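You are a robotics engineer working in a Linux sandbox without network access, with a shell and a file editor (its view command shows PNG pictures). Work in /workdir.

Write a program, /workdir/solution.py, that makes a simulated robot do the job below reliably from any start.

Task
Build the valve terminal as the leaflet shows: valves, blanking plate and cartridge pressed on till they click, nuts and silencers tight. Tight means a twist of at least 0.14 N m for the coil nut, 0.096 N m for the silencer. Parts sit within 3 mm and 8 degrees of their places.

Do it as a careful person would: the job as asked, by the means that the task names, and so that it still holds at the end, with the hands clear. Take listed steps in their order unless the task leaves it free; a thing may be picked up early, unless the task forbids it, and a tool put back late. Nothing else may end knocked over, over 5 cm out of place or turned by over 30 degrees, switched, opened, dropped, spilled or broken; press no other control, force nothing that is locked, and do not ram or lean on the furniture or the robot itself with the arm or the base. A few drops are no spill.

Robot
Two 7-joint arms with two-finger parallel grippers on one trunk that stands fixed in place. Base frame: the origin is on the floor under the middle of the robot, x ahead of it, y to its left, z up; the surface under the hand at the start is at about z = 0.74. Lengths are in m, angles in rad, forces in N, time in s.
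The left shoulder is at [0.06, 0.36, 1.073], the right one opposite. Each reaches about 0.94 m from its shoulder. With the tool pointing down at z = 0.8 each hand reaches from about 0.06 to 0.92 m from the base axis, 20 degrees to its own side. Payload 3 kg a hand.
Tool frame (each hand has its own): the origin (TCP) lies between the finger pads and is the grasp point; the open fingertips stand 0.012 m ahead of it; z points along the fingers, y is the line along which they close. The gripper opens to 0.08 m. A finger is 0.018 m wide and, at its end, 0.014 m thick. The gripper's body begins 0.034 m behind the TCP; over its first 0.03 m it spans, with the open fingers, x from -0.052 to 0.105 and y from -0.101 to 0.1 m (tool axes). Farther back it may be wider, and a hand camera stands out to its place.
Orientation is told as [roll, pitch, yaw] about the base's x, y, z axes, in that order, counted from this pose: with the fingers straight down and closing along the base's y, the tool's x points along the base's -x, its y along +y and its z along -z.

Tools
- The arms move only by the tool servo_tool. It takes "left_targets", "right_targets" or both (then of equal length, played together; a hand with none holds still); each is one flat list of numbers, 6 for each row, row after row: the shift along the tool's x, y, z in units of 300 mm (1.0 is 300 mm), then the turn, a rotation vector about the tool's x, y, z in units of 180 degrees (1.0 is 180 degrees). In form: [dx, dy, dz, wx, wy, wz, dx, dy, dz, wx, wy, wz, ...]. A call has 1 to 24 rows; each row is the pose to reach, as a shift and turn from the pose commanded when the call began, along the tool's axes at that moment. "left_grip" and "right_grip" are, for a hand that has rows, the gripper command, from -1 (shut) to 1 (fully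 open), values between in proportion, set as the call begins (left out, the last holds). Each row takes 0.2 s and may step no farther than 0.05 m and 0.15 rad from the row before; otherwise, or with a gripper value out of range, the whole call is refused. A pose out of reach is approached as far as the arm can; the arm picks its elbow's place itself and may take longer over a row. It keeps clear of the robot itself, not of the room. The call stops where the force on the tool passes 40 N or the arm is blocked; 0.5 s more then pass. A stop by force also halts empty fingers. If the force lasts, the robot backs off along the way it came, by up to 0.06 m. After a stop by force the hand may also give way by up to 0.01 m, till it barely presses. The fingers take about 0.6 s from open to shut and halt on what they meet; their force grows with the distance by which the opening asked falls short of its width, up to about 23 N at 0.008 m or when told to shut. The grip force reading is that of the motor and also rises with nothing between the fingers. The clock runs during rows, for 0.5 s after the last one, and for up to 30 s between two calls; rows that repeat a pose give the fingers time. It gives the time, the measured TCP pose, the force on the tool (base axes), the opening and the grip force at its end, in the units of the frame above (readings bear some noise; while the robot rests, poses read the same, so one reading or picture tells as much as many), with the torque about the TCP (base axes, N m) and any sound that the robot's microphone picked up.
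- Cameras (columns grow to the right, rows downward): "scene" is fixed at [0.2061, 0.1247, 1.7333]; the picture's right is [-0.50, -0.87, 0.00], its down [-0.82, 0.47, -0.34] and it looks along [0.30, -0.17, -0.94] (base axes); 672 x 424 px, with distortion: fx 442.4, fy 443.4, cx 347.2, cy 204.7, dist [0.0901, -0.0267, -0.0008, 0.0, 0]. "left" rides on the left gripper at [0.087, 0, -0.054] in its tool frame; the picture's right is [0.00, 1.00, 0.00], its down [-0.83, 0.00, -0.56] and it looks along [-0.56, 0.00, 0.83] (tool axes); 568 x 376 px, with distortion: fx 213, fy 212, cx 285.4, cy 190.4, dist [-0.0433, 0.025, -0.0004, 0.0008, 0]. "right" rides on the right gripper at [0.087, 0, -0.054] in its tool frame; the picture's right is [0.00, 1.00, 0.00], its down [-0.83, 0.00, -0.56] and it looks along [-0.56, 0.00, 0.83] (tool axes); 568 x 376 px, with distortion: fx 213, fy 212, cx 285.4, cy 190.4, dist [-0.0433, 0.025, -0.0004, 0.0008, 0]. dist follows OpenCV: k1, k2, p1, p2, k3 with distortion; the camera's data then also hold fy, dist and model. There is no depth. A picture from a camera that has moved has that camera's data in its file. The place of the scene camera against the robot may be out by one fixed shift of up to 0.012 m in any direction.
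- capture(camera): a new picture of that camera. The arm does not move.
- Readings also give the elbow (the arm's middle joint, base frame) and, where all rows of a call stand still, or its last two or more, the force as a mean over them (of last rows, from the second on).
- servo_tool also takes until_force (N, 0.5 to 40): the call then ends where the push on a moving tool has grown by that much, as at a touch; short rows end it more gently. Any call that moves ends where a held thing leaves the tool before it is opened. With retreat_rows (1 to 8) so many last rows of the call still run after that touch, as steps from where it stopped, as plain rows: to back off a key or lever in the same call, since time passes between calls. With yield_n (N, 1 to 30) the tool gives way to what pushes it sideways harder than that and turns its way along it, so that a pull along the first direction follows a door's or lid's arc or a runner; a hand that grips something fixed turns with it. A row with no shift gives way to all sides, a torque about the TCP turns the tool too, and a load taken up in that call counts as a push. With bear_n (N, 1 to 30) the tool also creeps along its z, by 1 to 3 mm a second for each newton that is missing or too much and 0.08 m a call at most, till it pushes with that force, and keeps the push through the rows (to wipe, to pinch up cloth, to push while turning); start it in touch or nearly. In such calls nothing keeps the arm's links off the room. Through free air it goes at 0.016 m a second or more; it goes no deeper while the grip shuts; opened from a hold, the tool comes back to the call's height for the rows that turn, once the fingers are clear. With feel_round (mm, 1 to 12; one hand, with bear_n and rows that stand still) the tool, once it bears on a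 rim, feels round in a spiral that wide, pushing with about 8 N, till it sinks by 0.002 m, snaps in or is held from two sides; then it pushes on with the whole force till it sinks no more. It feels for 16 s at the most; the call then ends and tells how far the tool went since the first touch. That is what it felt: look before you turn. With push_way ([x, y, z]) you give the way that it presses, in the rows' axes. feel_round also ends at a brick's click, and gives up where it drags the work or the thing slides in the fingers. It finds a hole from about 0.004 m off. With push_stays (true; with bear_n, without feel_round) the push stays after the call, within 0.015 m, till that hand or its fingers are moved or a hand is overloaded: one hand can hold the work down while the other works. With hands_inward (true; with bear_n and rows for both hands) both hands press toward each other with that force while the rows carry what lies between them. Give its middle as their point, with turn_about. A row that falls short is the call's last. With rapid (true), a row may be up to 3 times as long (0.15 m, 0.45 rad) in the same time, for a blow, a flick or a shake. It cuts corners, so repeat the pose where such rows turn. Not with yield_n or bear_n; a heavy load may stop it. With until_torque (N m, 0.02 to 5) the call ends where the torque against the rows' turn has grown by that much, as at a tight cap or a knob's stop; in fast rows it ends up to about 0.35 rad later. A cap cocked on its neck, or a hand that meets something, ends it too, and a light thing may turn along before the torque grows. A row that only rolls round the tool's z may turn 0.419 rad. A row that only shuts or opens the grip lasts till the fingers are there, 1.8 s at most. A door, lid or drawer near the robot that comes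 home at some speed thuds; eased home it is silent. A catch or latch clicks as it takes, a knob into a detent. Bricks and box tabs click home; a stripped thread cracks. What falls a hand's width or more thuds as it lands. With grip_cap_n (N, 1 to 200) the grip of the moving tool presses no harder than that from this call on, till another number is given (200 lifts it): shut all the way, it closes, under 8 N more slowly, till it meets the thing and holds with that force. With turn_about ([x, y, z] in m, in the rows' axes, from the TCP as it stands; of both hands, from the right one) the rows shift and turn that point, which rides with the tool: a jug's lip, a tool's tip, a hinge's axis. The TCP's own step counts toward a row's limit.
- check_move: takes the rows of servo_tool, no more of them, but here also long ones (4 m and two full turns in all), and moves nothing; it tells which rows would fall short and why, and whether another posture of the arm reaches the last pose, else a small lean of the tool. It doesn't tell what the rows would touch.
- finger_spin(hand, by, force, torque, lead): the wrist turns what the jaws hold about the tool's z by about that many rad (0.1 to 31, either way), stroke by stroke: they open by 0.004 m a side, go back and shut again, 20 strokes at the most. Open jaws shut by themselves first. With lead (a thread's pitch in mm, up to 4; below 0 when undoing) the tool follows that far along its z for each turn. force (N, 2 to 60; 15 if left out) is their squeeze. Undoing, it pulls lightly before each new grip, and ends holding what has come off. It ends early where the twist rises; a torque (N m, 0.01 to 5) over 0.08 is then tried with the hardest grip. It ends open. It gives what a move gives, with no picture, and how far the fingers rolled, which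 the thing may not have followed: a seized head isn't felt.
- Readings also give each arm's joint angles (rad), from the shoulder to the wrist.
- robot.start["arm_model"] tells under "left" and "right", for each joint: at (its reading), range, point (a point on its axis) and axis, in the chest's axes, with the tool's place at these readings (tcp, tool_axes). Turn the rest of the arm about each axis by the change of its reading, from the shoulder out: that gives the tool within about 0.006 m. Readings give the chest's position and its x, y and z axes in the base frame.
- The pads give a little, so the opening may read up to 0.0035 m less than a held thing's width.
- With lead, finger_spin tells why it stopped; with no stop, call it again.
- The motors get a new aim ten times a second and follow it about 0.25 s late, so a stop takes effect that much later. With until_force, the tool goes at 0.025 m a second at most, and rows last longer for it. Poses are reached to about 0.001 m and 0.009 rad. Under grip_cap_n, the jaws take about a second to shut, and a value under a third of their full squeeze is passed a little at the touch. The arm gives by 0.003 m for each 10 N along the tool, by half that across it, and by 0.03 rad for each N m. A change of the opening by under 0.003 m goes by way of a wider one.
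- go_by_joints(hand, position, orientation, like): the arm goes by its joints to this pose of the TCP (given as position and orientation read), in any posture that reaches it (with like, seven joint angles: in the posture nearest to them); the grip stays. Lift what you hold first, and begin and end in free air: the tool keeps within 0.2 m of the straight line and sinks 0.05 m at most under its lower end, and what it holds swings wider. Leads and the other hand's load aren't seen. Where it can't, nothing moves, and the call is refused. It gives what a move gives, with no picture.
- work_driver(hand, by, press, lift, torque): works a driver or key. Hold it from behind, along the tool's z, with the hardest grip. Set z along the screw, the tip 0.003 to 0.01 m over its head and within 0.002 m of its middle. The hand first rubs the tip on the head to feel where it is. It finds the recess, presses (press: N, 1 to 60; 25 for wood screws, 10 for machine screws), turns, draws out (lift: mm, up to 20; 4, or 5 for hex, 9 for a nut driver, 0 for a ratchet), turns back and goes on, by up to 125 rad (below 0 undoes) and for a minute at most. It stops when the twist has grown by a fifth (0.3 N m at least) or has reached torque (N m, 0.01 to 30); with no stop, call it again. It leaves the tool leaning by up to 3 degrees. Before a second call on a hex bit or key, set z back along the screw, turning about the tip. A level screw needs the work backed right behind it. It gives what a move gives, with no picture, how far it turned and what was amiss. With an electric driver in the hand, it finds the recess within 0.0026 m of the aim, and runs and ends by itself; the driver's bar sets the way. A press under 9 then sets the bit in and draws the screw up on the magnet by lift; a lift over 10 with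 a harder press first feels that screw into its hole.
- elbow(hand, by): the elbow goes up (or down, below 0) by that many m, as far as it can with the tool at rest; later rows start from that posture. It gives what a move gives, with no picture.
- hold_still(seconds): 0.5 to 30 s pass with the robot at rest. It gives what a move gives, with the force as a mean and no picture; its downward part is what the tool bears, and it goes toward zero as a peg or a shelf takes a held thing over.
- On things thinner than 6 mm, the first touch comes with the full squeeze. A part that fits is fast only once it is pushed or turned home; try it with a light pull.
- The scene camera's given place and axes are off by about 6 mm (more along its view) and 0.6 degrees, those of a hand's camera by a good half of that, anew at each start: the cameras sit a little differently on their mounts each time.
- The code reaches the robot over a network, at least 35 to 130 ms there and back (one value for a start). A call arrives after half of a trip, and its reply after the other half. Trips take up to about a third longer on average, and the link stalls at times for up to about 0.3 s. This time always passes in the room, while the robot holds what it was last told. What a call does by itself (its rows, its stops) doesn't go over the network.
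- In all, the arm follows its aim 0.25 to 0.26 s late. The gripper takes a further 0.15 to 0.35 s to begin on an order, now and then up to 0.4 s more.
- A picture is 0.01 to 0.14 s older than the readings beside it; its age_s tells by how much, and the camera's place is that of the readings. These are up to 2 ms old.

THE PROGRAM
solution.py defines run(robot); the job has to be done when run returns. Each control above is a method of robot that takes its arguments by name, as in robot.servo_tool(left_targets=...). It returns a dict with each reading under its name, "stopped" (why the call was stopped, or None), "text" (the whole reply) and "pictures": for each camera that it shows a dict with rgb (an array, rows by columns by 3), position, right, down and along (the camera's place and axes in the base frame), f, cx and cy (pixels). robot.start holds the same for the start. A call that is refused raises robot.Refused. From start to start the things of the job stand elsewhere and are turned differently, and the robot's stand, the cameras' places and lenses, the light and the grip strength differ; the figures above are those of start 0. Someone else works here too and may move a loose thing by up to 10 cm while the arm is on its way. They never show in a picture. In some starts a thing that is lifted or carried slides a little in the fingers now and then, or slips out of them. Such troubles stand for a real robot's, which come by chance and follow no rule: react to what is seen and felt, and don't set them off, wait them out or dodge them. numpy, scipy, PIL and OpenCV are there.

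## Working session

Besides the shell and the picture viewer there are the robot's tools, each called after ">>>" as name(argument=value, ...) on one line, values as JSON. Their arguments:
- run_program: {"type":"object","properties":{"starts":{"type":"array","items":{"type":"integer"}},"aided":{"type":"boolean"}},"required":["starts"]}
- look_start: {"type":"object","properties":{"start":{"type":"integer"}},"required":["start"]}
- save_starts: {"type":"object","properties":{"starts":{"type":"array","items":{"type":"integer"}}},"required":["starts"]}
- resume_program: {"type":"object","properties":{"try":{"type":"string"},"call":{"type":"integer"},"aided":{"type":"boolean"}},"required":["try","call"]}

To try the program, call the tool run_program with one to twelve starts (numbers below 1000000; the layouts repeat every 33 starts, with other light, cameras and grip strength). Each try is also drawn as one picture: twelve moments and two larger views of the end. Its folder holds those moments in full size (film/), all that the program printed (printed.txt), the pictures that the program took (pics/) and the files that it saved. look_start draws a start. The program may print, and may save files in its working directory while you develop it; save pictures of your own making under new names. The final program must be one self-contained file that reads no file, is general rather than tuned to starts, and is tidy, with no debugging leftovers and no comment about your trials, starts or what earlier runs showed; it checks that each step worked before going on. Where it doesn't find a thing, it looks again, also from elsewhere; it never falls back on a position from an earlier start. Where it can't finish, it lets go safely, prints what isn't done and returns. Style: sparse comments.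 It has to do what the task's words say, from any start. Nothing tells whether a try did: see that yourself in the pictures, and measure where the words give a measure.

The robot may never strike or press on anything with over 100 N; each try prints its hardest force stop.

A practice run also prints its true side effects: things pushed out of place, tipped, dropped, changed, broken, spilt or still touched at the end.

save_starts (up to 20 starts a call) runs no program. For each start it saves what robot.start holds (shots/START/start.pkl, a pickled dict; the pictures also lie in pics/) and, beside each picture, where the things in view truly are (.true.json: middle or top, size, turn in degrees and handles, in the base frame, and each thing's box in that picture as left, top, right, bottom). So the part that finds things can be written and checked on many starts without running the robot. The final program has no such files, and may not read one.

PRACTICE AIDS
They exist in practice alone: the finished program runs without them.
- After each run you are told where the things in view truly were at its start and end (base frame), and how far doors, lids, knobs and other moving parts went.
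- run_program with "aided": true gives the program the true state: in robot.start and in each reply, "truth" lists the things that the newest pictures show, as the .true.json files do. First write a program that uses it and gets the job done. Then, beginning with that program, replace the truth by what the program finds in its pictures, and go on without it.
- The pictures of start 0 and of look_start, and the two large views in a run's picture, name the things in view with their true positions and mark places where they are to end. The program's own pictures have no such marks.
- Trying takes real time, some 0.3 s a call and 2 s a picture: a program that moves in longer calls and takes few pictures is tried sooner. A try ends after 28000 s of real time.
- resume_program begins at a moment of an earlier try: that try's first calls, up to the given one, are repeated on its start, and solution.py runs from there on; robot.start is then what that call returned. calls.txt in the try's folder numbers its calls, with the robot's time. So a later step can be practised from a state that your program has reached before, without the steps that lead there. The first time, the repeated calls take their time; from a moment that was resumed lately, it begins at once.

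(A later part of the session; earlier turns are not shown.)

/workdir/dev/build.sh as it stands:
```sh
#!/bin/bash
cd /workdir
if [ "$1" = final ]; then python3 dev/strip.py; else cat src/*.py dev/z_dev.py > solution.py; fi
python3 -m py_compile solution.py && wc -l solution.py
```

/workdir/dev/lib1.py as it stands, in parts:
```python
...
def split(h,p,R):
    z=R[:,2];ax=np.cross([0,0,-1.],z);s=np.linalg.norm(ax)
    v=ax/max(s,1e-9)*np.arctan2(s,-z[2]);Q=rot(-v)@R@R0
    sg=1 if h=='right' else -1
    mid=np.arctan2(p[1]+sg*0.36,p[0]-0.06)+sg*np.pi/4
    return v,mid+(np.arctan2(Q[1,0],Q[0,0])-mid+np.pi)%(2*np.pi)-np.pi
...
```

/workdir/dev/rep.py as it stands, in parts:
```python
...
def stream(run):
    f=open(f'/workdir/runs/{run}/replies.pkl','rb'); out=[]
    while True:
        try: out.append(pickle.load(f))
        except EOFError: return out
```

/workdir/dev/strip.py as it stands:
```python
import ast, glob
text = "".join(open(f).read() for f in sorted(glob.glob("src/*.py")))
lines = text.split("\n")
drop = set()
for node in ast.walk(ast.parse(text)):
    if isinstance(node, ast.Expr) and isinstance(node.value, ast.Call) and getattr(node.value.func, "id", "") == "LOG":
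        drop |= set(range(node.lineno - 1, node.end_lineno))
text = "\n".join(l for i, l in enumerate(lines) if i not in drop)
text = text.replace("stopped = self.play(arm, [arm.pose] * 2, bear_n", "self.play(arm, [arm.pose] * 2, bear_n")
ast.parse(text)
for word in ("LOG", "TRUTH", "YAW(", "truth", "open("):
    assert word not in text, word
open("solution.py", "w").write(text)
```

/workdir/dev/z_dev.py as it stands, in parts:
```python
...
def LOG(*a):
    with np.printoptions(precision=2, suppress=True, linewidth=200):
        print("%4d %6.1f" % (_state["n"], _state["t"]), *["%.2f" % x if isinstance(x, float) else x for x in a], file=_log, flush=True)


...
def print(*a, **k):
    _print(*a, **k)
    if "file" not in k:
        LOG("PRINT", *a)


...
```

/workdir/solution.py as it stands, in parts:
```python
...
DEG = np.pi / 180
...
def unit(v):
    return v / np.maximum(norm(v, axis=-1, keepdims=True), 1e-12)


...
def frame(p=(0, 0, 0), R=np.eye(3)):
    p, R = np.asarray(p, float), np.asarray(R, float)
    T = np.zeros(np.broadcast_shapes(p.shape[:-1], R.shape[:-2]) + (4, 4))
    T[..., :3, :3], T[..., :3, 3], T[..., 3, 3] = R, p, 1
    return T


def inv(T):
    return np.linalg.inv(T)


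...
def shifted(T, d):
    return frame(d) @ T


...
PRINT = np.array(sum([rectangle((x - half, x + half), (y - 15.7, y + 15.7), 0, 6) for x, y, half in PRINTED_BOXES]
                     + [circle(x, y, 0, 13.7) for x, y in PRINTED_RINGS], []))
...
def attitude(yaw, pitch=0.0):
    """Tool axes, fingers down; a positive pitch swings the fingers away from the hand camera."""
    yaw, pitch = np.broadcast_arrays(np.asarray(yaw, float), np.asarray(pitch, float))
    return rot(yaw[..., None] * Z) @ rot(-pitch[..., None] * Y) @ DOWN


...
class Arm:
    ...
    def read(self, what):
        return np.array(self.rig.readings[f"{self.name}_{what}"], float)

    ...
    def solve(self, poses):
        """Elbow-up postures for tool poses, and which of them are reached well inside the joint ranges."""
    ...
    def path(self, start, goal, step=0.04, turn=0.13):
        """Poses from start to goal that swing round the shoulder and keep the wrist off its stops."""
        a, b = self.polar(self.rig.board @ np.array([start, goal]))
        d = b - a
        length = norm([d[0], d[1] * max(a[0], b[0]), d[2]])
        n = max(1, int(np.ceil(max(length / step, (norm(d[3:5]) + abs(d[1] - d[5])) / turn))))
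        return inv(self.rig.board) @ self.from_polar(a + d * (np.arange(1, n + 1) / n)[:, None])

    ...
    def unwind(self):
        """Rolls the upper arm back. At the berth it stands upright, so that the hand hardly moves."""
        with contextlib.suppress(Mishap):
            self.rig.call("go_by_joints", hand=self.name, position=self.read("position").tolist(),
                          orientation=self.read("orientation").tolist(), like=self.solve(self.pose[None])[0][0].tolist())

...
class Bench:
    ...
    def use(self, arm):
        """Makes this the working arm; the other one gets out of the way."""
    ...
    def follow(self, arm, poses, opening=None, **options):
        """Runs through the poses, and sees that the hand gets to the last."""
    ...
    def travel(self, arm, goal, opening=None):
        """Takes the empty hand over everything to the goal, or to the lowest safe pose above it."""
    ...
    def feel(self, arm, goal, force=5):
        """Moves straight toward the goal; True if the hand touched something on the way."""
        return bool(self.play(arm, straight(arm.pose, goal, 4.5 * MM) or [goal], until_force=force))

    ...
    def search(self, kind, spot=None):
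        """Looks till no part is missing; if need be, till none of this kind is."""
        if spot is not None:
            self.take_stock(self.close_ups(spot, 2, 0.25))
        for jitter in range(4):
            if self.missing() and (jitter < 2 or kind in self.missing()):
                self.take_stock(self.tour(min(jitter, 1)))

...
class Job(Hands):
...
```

View /workdir/tmp/m1035.png

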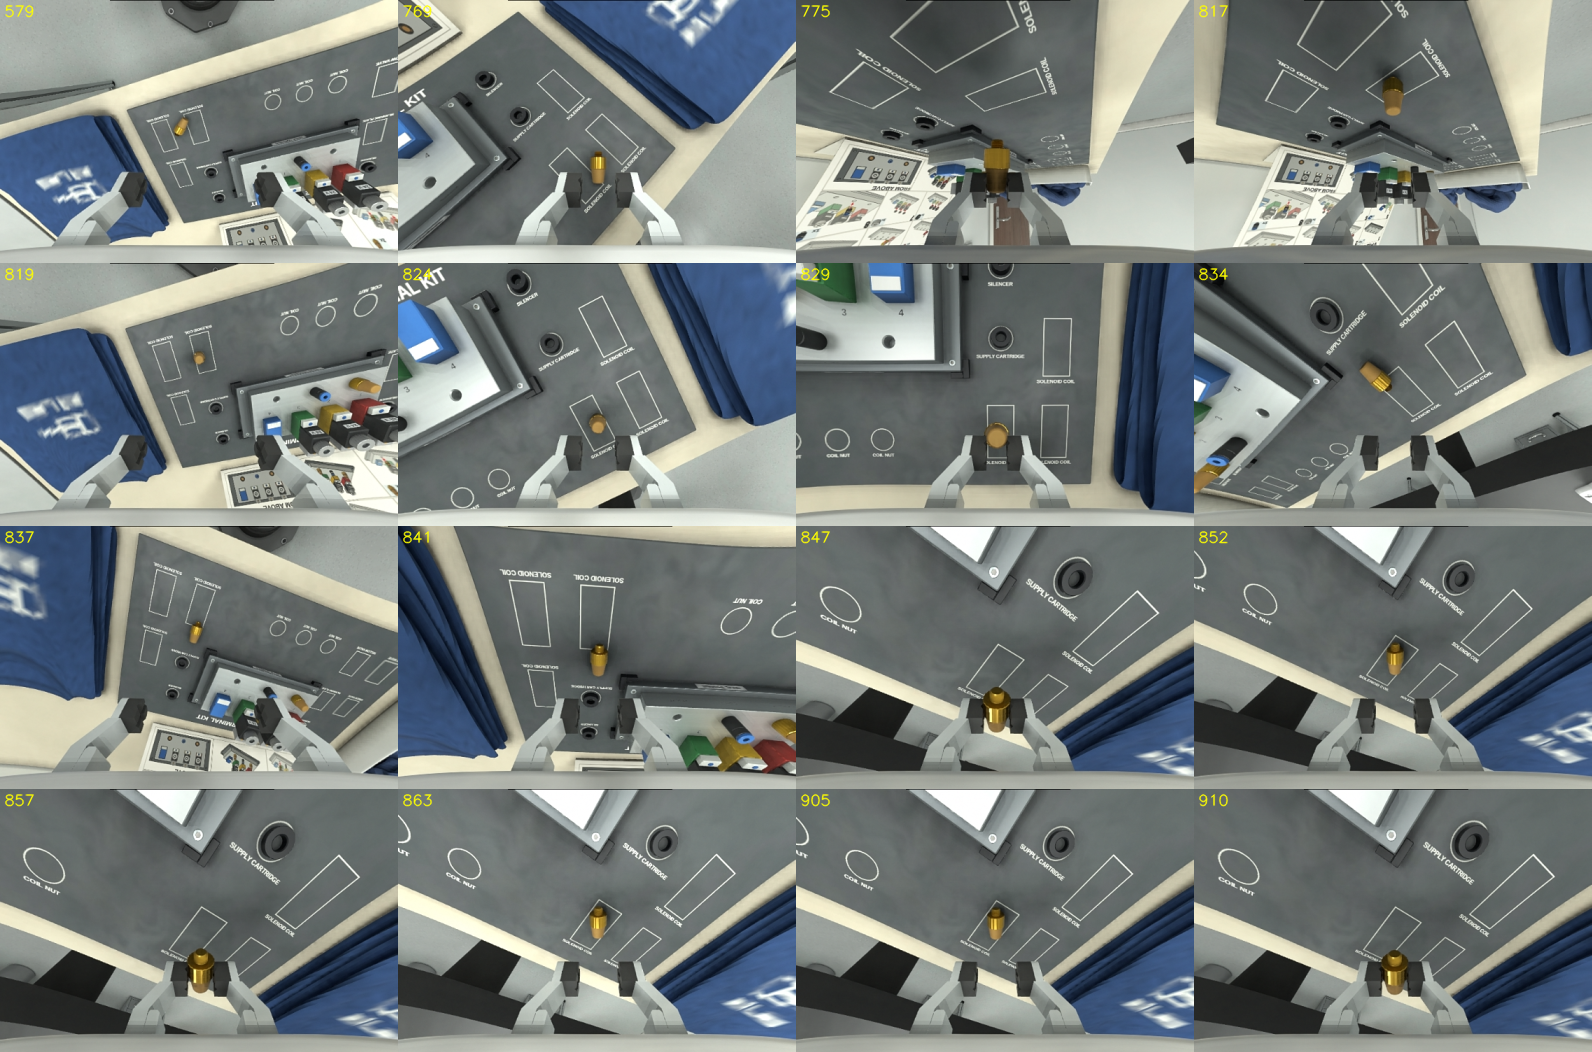

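```bash
cd /workdir; cat > dev/t_through.py <<'EOF'


def _run(robot):
    job = Job(robot)
    arm = job.rig.arms["right"]
    job.arms.sort(key=lambda a: a is arm)
    job.use(job.rig.arms["left"])
    job.use(arm)

    def T(p, z, x):
        z = unit(np.array(z)); y = unit(np.cross(z, x))
        return inv(job.rig.board) @ frame(np.array(p) + 0.05 * Z, np.transpose([np.cross(y, z), y, z]))

    def show(tag):
        LOG(tag, arm.read("joint angles"), arm.read("position"), arm.read("elbow"), "|", job.rig.readings["text"][:200].replace("\n", " / ") if job.rig.readings.get("stopped") else "")

    A = T([0.486, -0.169, 0.836], [0.51, -0.524, -0.682], [0.479, -0.485, 0.731])
    B = T([0.516, -0.163, 0.831], [0.273, 0.481, -0.833], [-0.415, -0.722, -0.553])
    LOG(arm.range)
    for yaw in (0, 120, 240):
        job.travel(arm, arm.berth)
        arm.unwind()
        show("berth")
        job.travel(arm, A, 0.027)
        show("A")
        job.follow(arm, list(arm.path(arm.pose, B, 0.02, 0.12)))
        show("B")
        LOG("solve B", arm.solve(B[None]))
        job.feel(arm, shifted(B, -0.045 * Z))
        show("down")
        for k in range(4):
            goal = frame(B[:3, 3], attitude((yaw + 40 * k) * DEG))
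            try:
                job.travel(arm, goal, 0.024)
                show("through")
                break
            except Mishap as m:
                show("not through")
                LOG(job.rig.readings["text"][:600])
EOF
cat src/*.py dev/z_dev.py dev/t_through.py > solution.py; python3 -m py_compile solution.py
python3 - <<'EOF'
import glob,re
n=0
for f in sorted(glob.glob('/workdir/runs/0[12][0-9]_start*/log.txt')):
    if int(f.split('/')[-2][:3])<16: continue
    L=[l for l in open(f) if re.search(r' (plan|doubt|down|PRINT Mishap)',l)]
    for i,l in enumerate(L):
        m=re.search(r'plan (silencer|cartridge) ([\d.]+) ',l)
        if m and i+3<len(L) and ' down ' in L[i+1]:
            print(f.split('/')[-2],l.strip()[12:150],'|',L[i+1].split()[-1],'|',L[i+3].strip()[12:50] if 'doubt' in L[i+3] or 'Mishap' in L[i+3] else '')
EOF
```

```text
016_start11 an silencer 0.40 0 right 1.94 [114.57  53.05  14.3 ] 0.00 0.00 [-135. -200.    0.] | -0.09 | 
016_start13 an silencer 0.74 0 left 1.20 [-104.05  246.93   14.3 ] 0.00 0.00 [-125.  150.    0.] | -0.65 | 
016_start13 an silencer 20 0 left 13.62 [86.71 49.18  9.66] 89.86 90.00 [-122.12  -24.01    9.24] | 1.30 | INT Mishap: the red valve slipped out 
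016_start13 an silencer 20 0 right 8.88 [-133.11  -12.49   11.14] 103.61 105.00 [-111.83  -14.44   14.88] | -1.98 | 
016_start13 plan silencer 20 0 left 8.50 [-125.11   -9.32   11.57] 103.76 105.00 [-111.83  -24.42   14.97] | 2.11 | 
016_start13 plan silencer 20 0 left 8.50 [-124.17  -20.14   11.55] 103.70 105.00 [-111.85  -24.49   14.94] | -1.87 | doubt silencer 0.15 0.00
016_start13 plan silencer 0.72 0 right 4.01 [-117.18   -3.54    9.23] 82.62 37.50 [-125.5   -10.86    0.34] | 1.53 | doubt silencer -0.04 1.48
016_start13 plan silencer 20 0 right 8.59 [-116.77    4.8     9.84] 90.90 97.50 [-139.28    0.71    9.59] | -0.18 | 
016_start13 plan silencer 20 0 right 8.52 [-124.68    1.08    9.37] 90.91 90.00 [-139.28    0.64    9.6 ] | -0.09 | 
016_start13 plan silencer 20 0 right 8.51 [-124.33   -0.37    9.36] 90.78 90.00 [-139.28   -9.35    9.55] | -0.09 | 
016_start13 plan silencer 20 0 right 8.48 [-126.01  -10.46    9.35] 90.78 90.00 [-139.28  -19.35    9.55] | 0.16 | 
016_start13 plan silencer 20 0 right 8.47 [-125.21  -19.45    9.35] 90.77 90.00 [-139.28  -19.35    9.54] | 0.03 | 
016_start13 plan silencer 20 0 right 8.47 [-125.09  -19.83    9.35] 90.77 90.00 [-139.28  -19.35    9.54] | -0.03 | 
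016_start13 plan silencer 20 0 right 8.47 [-124.43  -19.56    9.36] 90.85 90.00 [-139.28  -19.29    9.57] | -0.09 | 
016_start13 plan silencer 20 0 right 8.47 [-125.    -20.28    9.36] 90.84 90.00 [-139.28  -19.33    9.57] | 0.03 | 
016_start13 plan silencer 20 0 right 8.47 [-124.46  -19.37    9.37] 90.94 90.00 [-139.28  -19.35    9.61] | 0.20 | 
016_start13 plan silencer 20 0 right 8.46 [-125.5   -19.86    9.34] 90.64 90.00 [-139.28  -19.32    9.5 ] | 0.58 | 
016_start13 plan silencer 20 0 right 8.47 [-124.67  -19.76    9.36] 90.80 90.00 [-139.28  -19.36    9.55] | 0.32 | 
016_start13 plan silencer 20 0 right 8.46 [-125.37  -19.79    9.35] 90.79 90.00 [-139.28  -19.37    9.55] | 0.14 | 
016_start13 plan silencer 20 0 right 8.46 [-124.79  -20.67    9.34] 90.65 90.00 [-139.28  -19.35    9.5 ] | -0.08 | 
016_start13 plan silencer 20 0 right 8.46 [-125.43  -20.05    9.33] 90.59 90.00 [-139.28  -19.36    9.48] | 0.39 | doubt silencer 0.32 0.00
016_start13 plan silencer 20 0 right 9.05 [-123.72  -20.49    8.7 ] 84.81 97.50 [-112.45  -13.27    8.54] | -0.09 | doubt silencer 0.29 0.00
016_start17 an silencer 0.31 0 right 1.50 [115.59  23.07  14.3 ] 0.00 7.50 [-125.   60.    0.] | 1.95 | 
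019_start17 an silencer 0.31 0 right 1.50 [115.58  23.1   14.3 ] 0.00 7.50 [-125.   60.    0.] | 1.60 | 
020_start13 an silencer 0.52 0 right 1.80 [126.18   3.11  14.3 ] 0.00 7.50 [-125.  -10.    0.] | 1.64 | 
020_start13 an silencer 0.74 0 left 1.20 [-104.1   246.98   14.3 ] 0.00 0.00 [-125.  150.    0.] | -0.25 | 
020_start2 an cartridge 0.22 0 right 1.15 [124.2  -15.86  28.9 ] 0.00 0.00 [-125.    0.    0.] | -0.24 | 
020_start28 an cartridge 0.72 0 right 1.83 [100.15 -17.02  28.9 ] 0.00 0.00 [-125.  100.    0.] | -0.16 | 
020_start29 an cartridge 0.34 0 right 1.26 [104.98 -39.87  28.9 ] 0.00 0.00 [-125.  -60.    0.] | -0.07 | 
020_start31 an silencer 0.56 0 right 1.94 [108.61 -57.22  14.3 ] 0.00 7.50 [-125. -190.    0.] | 0.05 | 
021_start13 an silencer 0.52 0 right 1.80 [126.08   3.1   14.3 ] 0.00 7.50 [-125.  -10.    0.] | 0.06 | 
021_start26 lan silencer 20 0 right 10.78 [  24.77 -192.21   10.24] 97.47 97.50 [ -70.82 -190.21   11.91] | -0.03 | 
021_start26 lan silencer 20 0 right 8.49 [ -84.78 -190.69   10.08] 97.64 97.50 [ -70.83 -190.18   11.97] | 0.09 | 
021_start26 lan silencer 20 0 right 8.49 [ -85.09 -191.59   10.07] 97.61 97.50 [ -70.83 -190.19   11.96] | 0.28 | 
021_start26 lan silencer 20 0 right 8.49 [ -85.24 -189.48   10.07] 97.58 97.50 [ -70.83 -190.22   11.95] | 2.33 | 
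021_start26 lan silencer 20 0 right 8.49 [ -84.93 -190.12   10.06] 97.55 97.50 [ -70.83 -190.26   11.94] | 0.87 | oubt silencer 0.35 0.00
021_start5 lan silencer 0.75 0 left 3.87 [ 91.86 135.97  14.3 ] 0.00 30.00 [-125.   60.    0.] | 1.75 | oubt silencer -0.03 0.77
021_start5 lan silencer 20 0 left 9.94 [-114.76   43.47    9.72] 88.60 105.00 [-138.26   35.35    9.07] | -0.51 | oubt silencer 0.37 0.00
021_start5 lan silencer 20 0 right 9.69 [-130.45   25.68   14.66] 109.77 112.50 [-122.48   23.22   18.44] | 1.42 | oubt silencer 0.33 0.00
021_start5 lan silencer 0.69 0 right 7.48 [-122.1    11.24   10.06] 86.65 67.50 [-126.      0.      0.34] | 26.51 | 
023_start1048 an silencer 0.79 0 left 2.35 [ 91.73 103.96  14.3 ] 0.00 0.00 [-145.  100.    0.] | 0.42 | 
023_start1051 an cartridge 0.72 0 right 1.82 [100.05 -17.08  28.9 ] 0.00 0.00 [-125.  100.    0.] | -0.27 | 
023_start1052 an cartridge 0.34 0 right 1.27 [104.89 -40.05  28.9 ] 0.00 0.00 [-125.  -60.    0.] | 0.36 | 
023_start1054 an silencer 0.56 0 right 1.94 [108.73 -57.13  14.3 ] 0.00 7.50 [-125. -190.    0.] | 0.45 | 
```

>>> run_program(starts=[1035], aided=true)

```text
start 1035: the program ran to its end; ended at 67 s after 23 calls; force stops 0; side effects: none; picture: runs/024_start1035/film.png
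truly, at the start (base frame, m): solenoid coil middle [0.539, 0.076, 0.764], turned -137.0 degrees; solenoid coil middle [0.729, -0.204, 0.764], turned 35.0 degrees; solenoid coil middle [0.647, -0.232, 0.764], turned 171.0 degrees; red valve middle [0.718, 0.264, 0.781], turned 7.0 degrees; yellow valve middle [0.429, 0.126, 0.778], turned 115.0 degrees; green valve middle [0.493, -0.073, 0.781], turned 137.0 degrees; coil nut middle [0.756, -0.025, 0.754], turned -17.0 degrees; coil nut middle [0.446, 0.231, 0.754], turned -134.0 degrees; coil nut middle [0.418, -0.074, 0.746], turned 25.0 degrees; blanking plate middle [0.752, 0.205, 0.756], turned -61.0 degrees; silencer middle [0.564, 0.308, 0.759], turned -112.0 degrees; silencer middle [0.45, -0.132, 0.766], turned -149.0 degrees; supply cartridge middle [0.467, 0.05, 0.763], turned -81.0 degrees; valve manifold middle [0.641, 0.01, 0.77], turned -90.0 degrees; valve kit board middle [0.606, 0.01, 0.748], turned -90.0 degrees; lab shirt middle [0.557, 0.491, 0.79]
truly, at the end (base frame, m): solenoid coil middle [0.539, 0.076, 0.764], turned -137.0 degrees; solenoid coil middle [0.729, -0.204, 0.764], turned 35.0 degrees; solenoid coil middle [0.647, -0.232, 0.764], turned 171.0 degrees; red valve middle [0.718, 0.264, 0.781], turned 7.0 degrees; yellow valve middle [0.429, 0.126, 0.778], turned 115.0 degrees; green valve middle [0.493, -0.073, 0.781], turned 137.0 degrees; coil nut middle [0.756, -0.025, 0.754], turned -17.0 degrees; coil nut middle [0.446, 0.231, 0.754], turned -134.0 degrees; coil nut middle [0.418, -0.074, 0.746], turned 25.0 degrees; blanking plate middle [0.752, 0.205, 0.756], turned -61.0 degrees; silencer middle [0.564, 0.308, 0.759], turned -112.0 degrees; silencer middle [0.45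, -0.132, 0.766], turned -149.0 degrees; supply cartridge middle [0.467, 0.05, 0.763], turned -81.0 degrees; valve kit board middle [0.606, 0.01, 0.748], turned -90.0 degrees; valve manifold middle [0.641, 0.01, 0.77], turned -90.0 degrees; folded lab shirt middle [0.605, -0.444, 0.769], turned -89.0 degrees
sim 67 s, cpu 6 s, 23 calls
```

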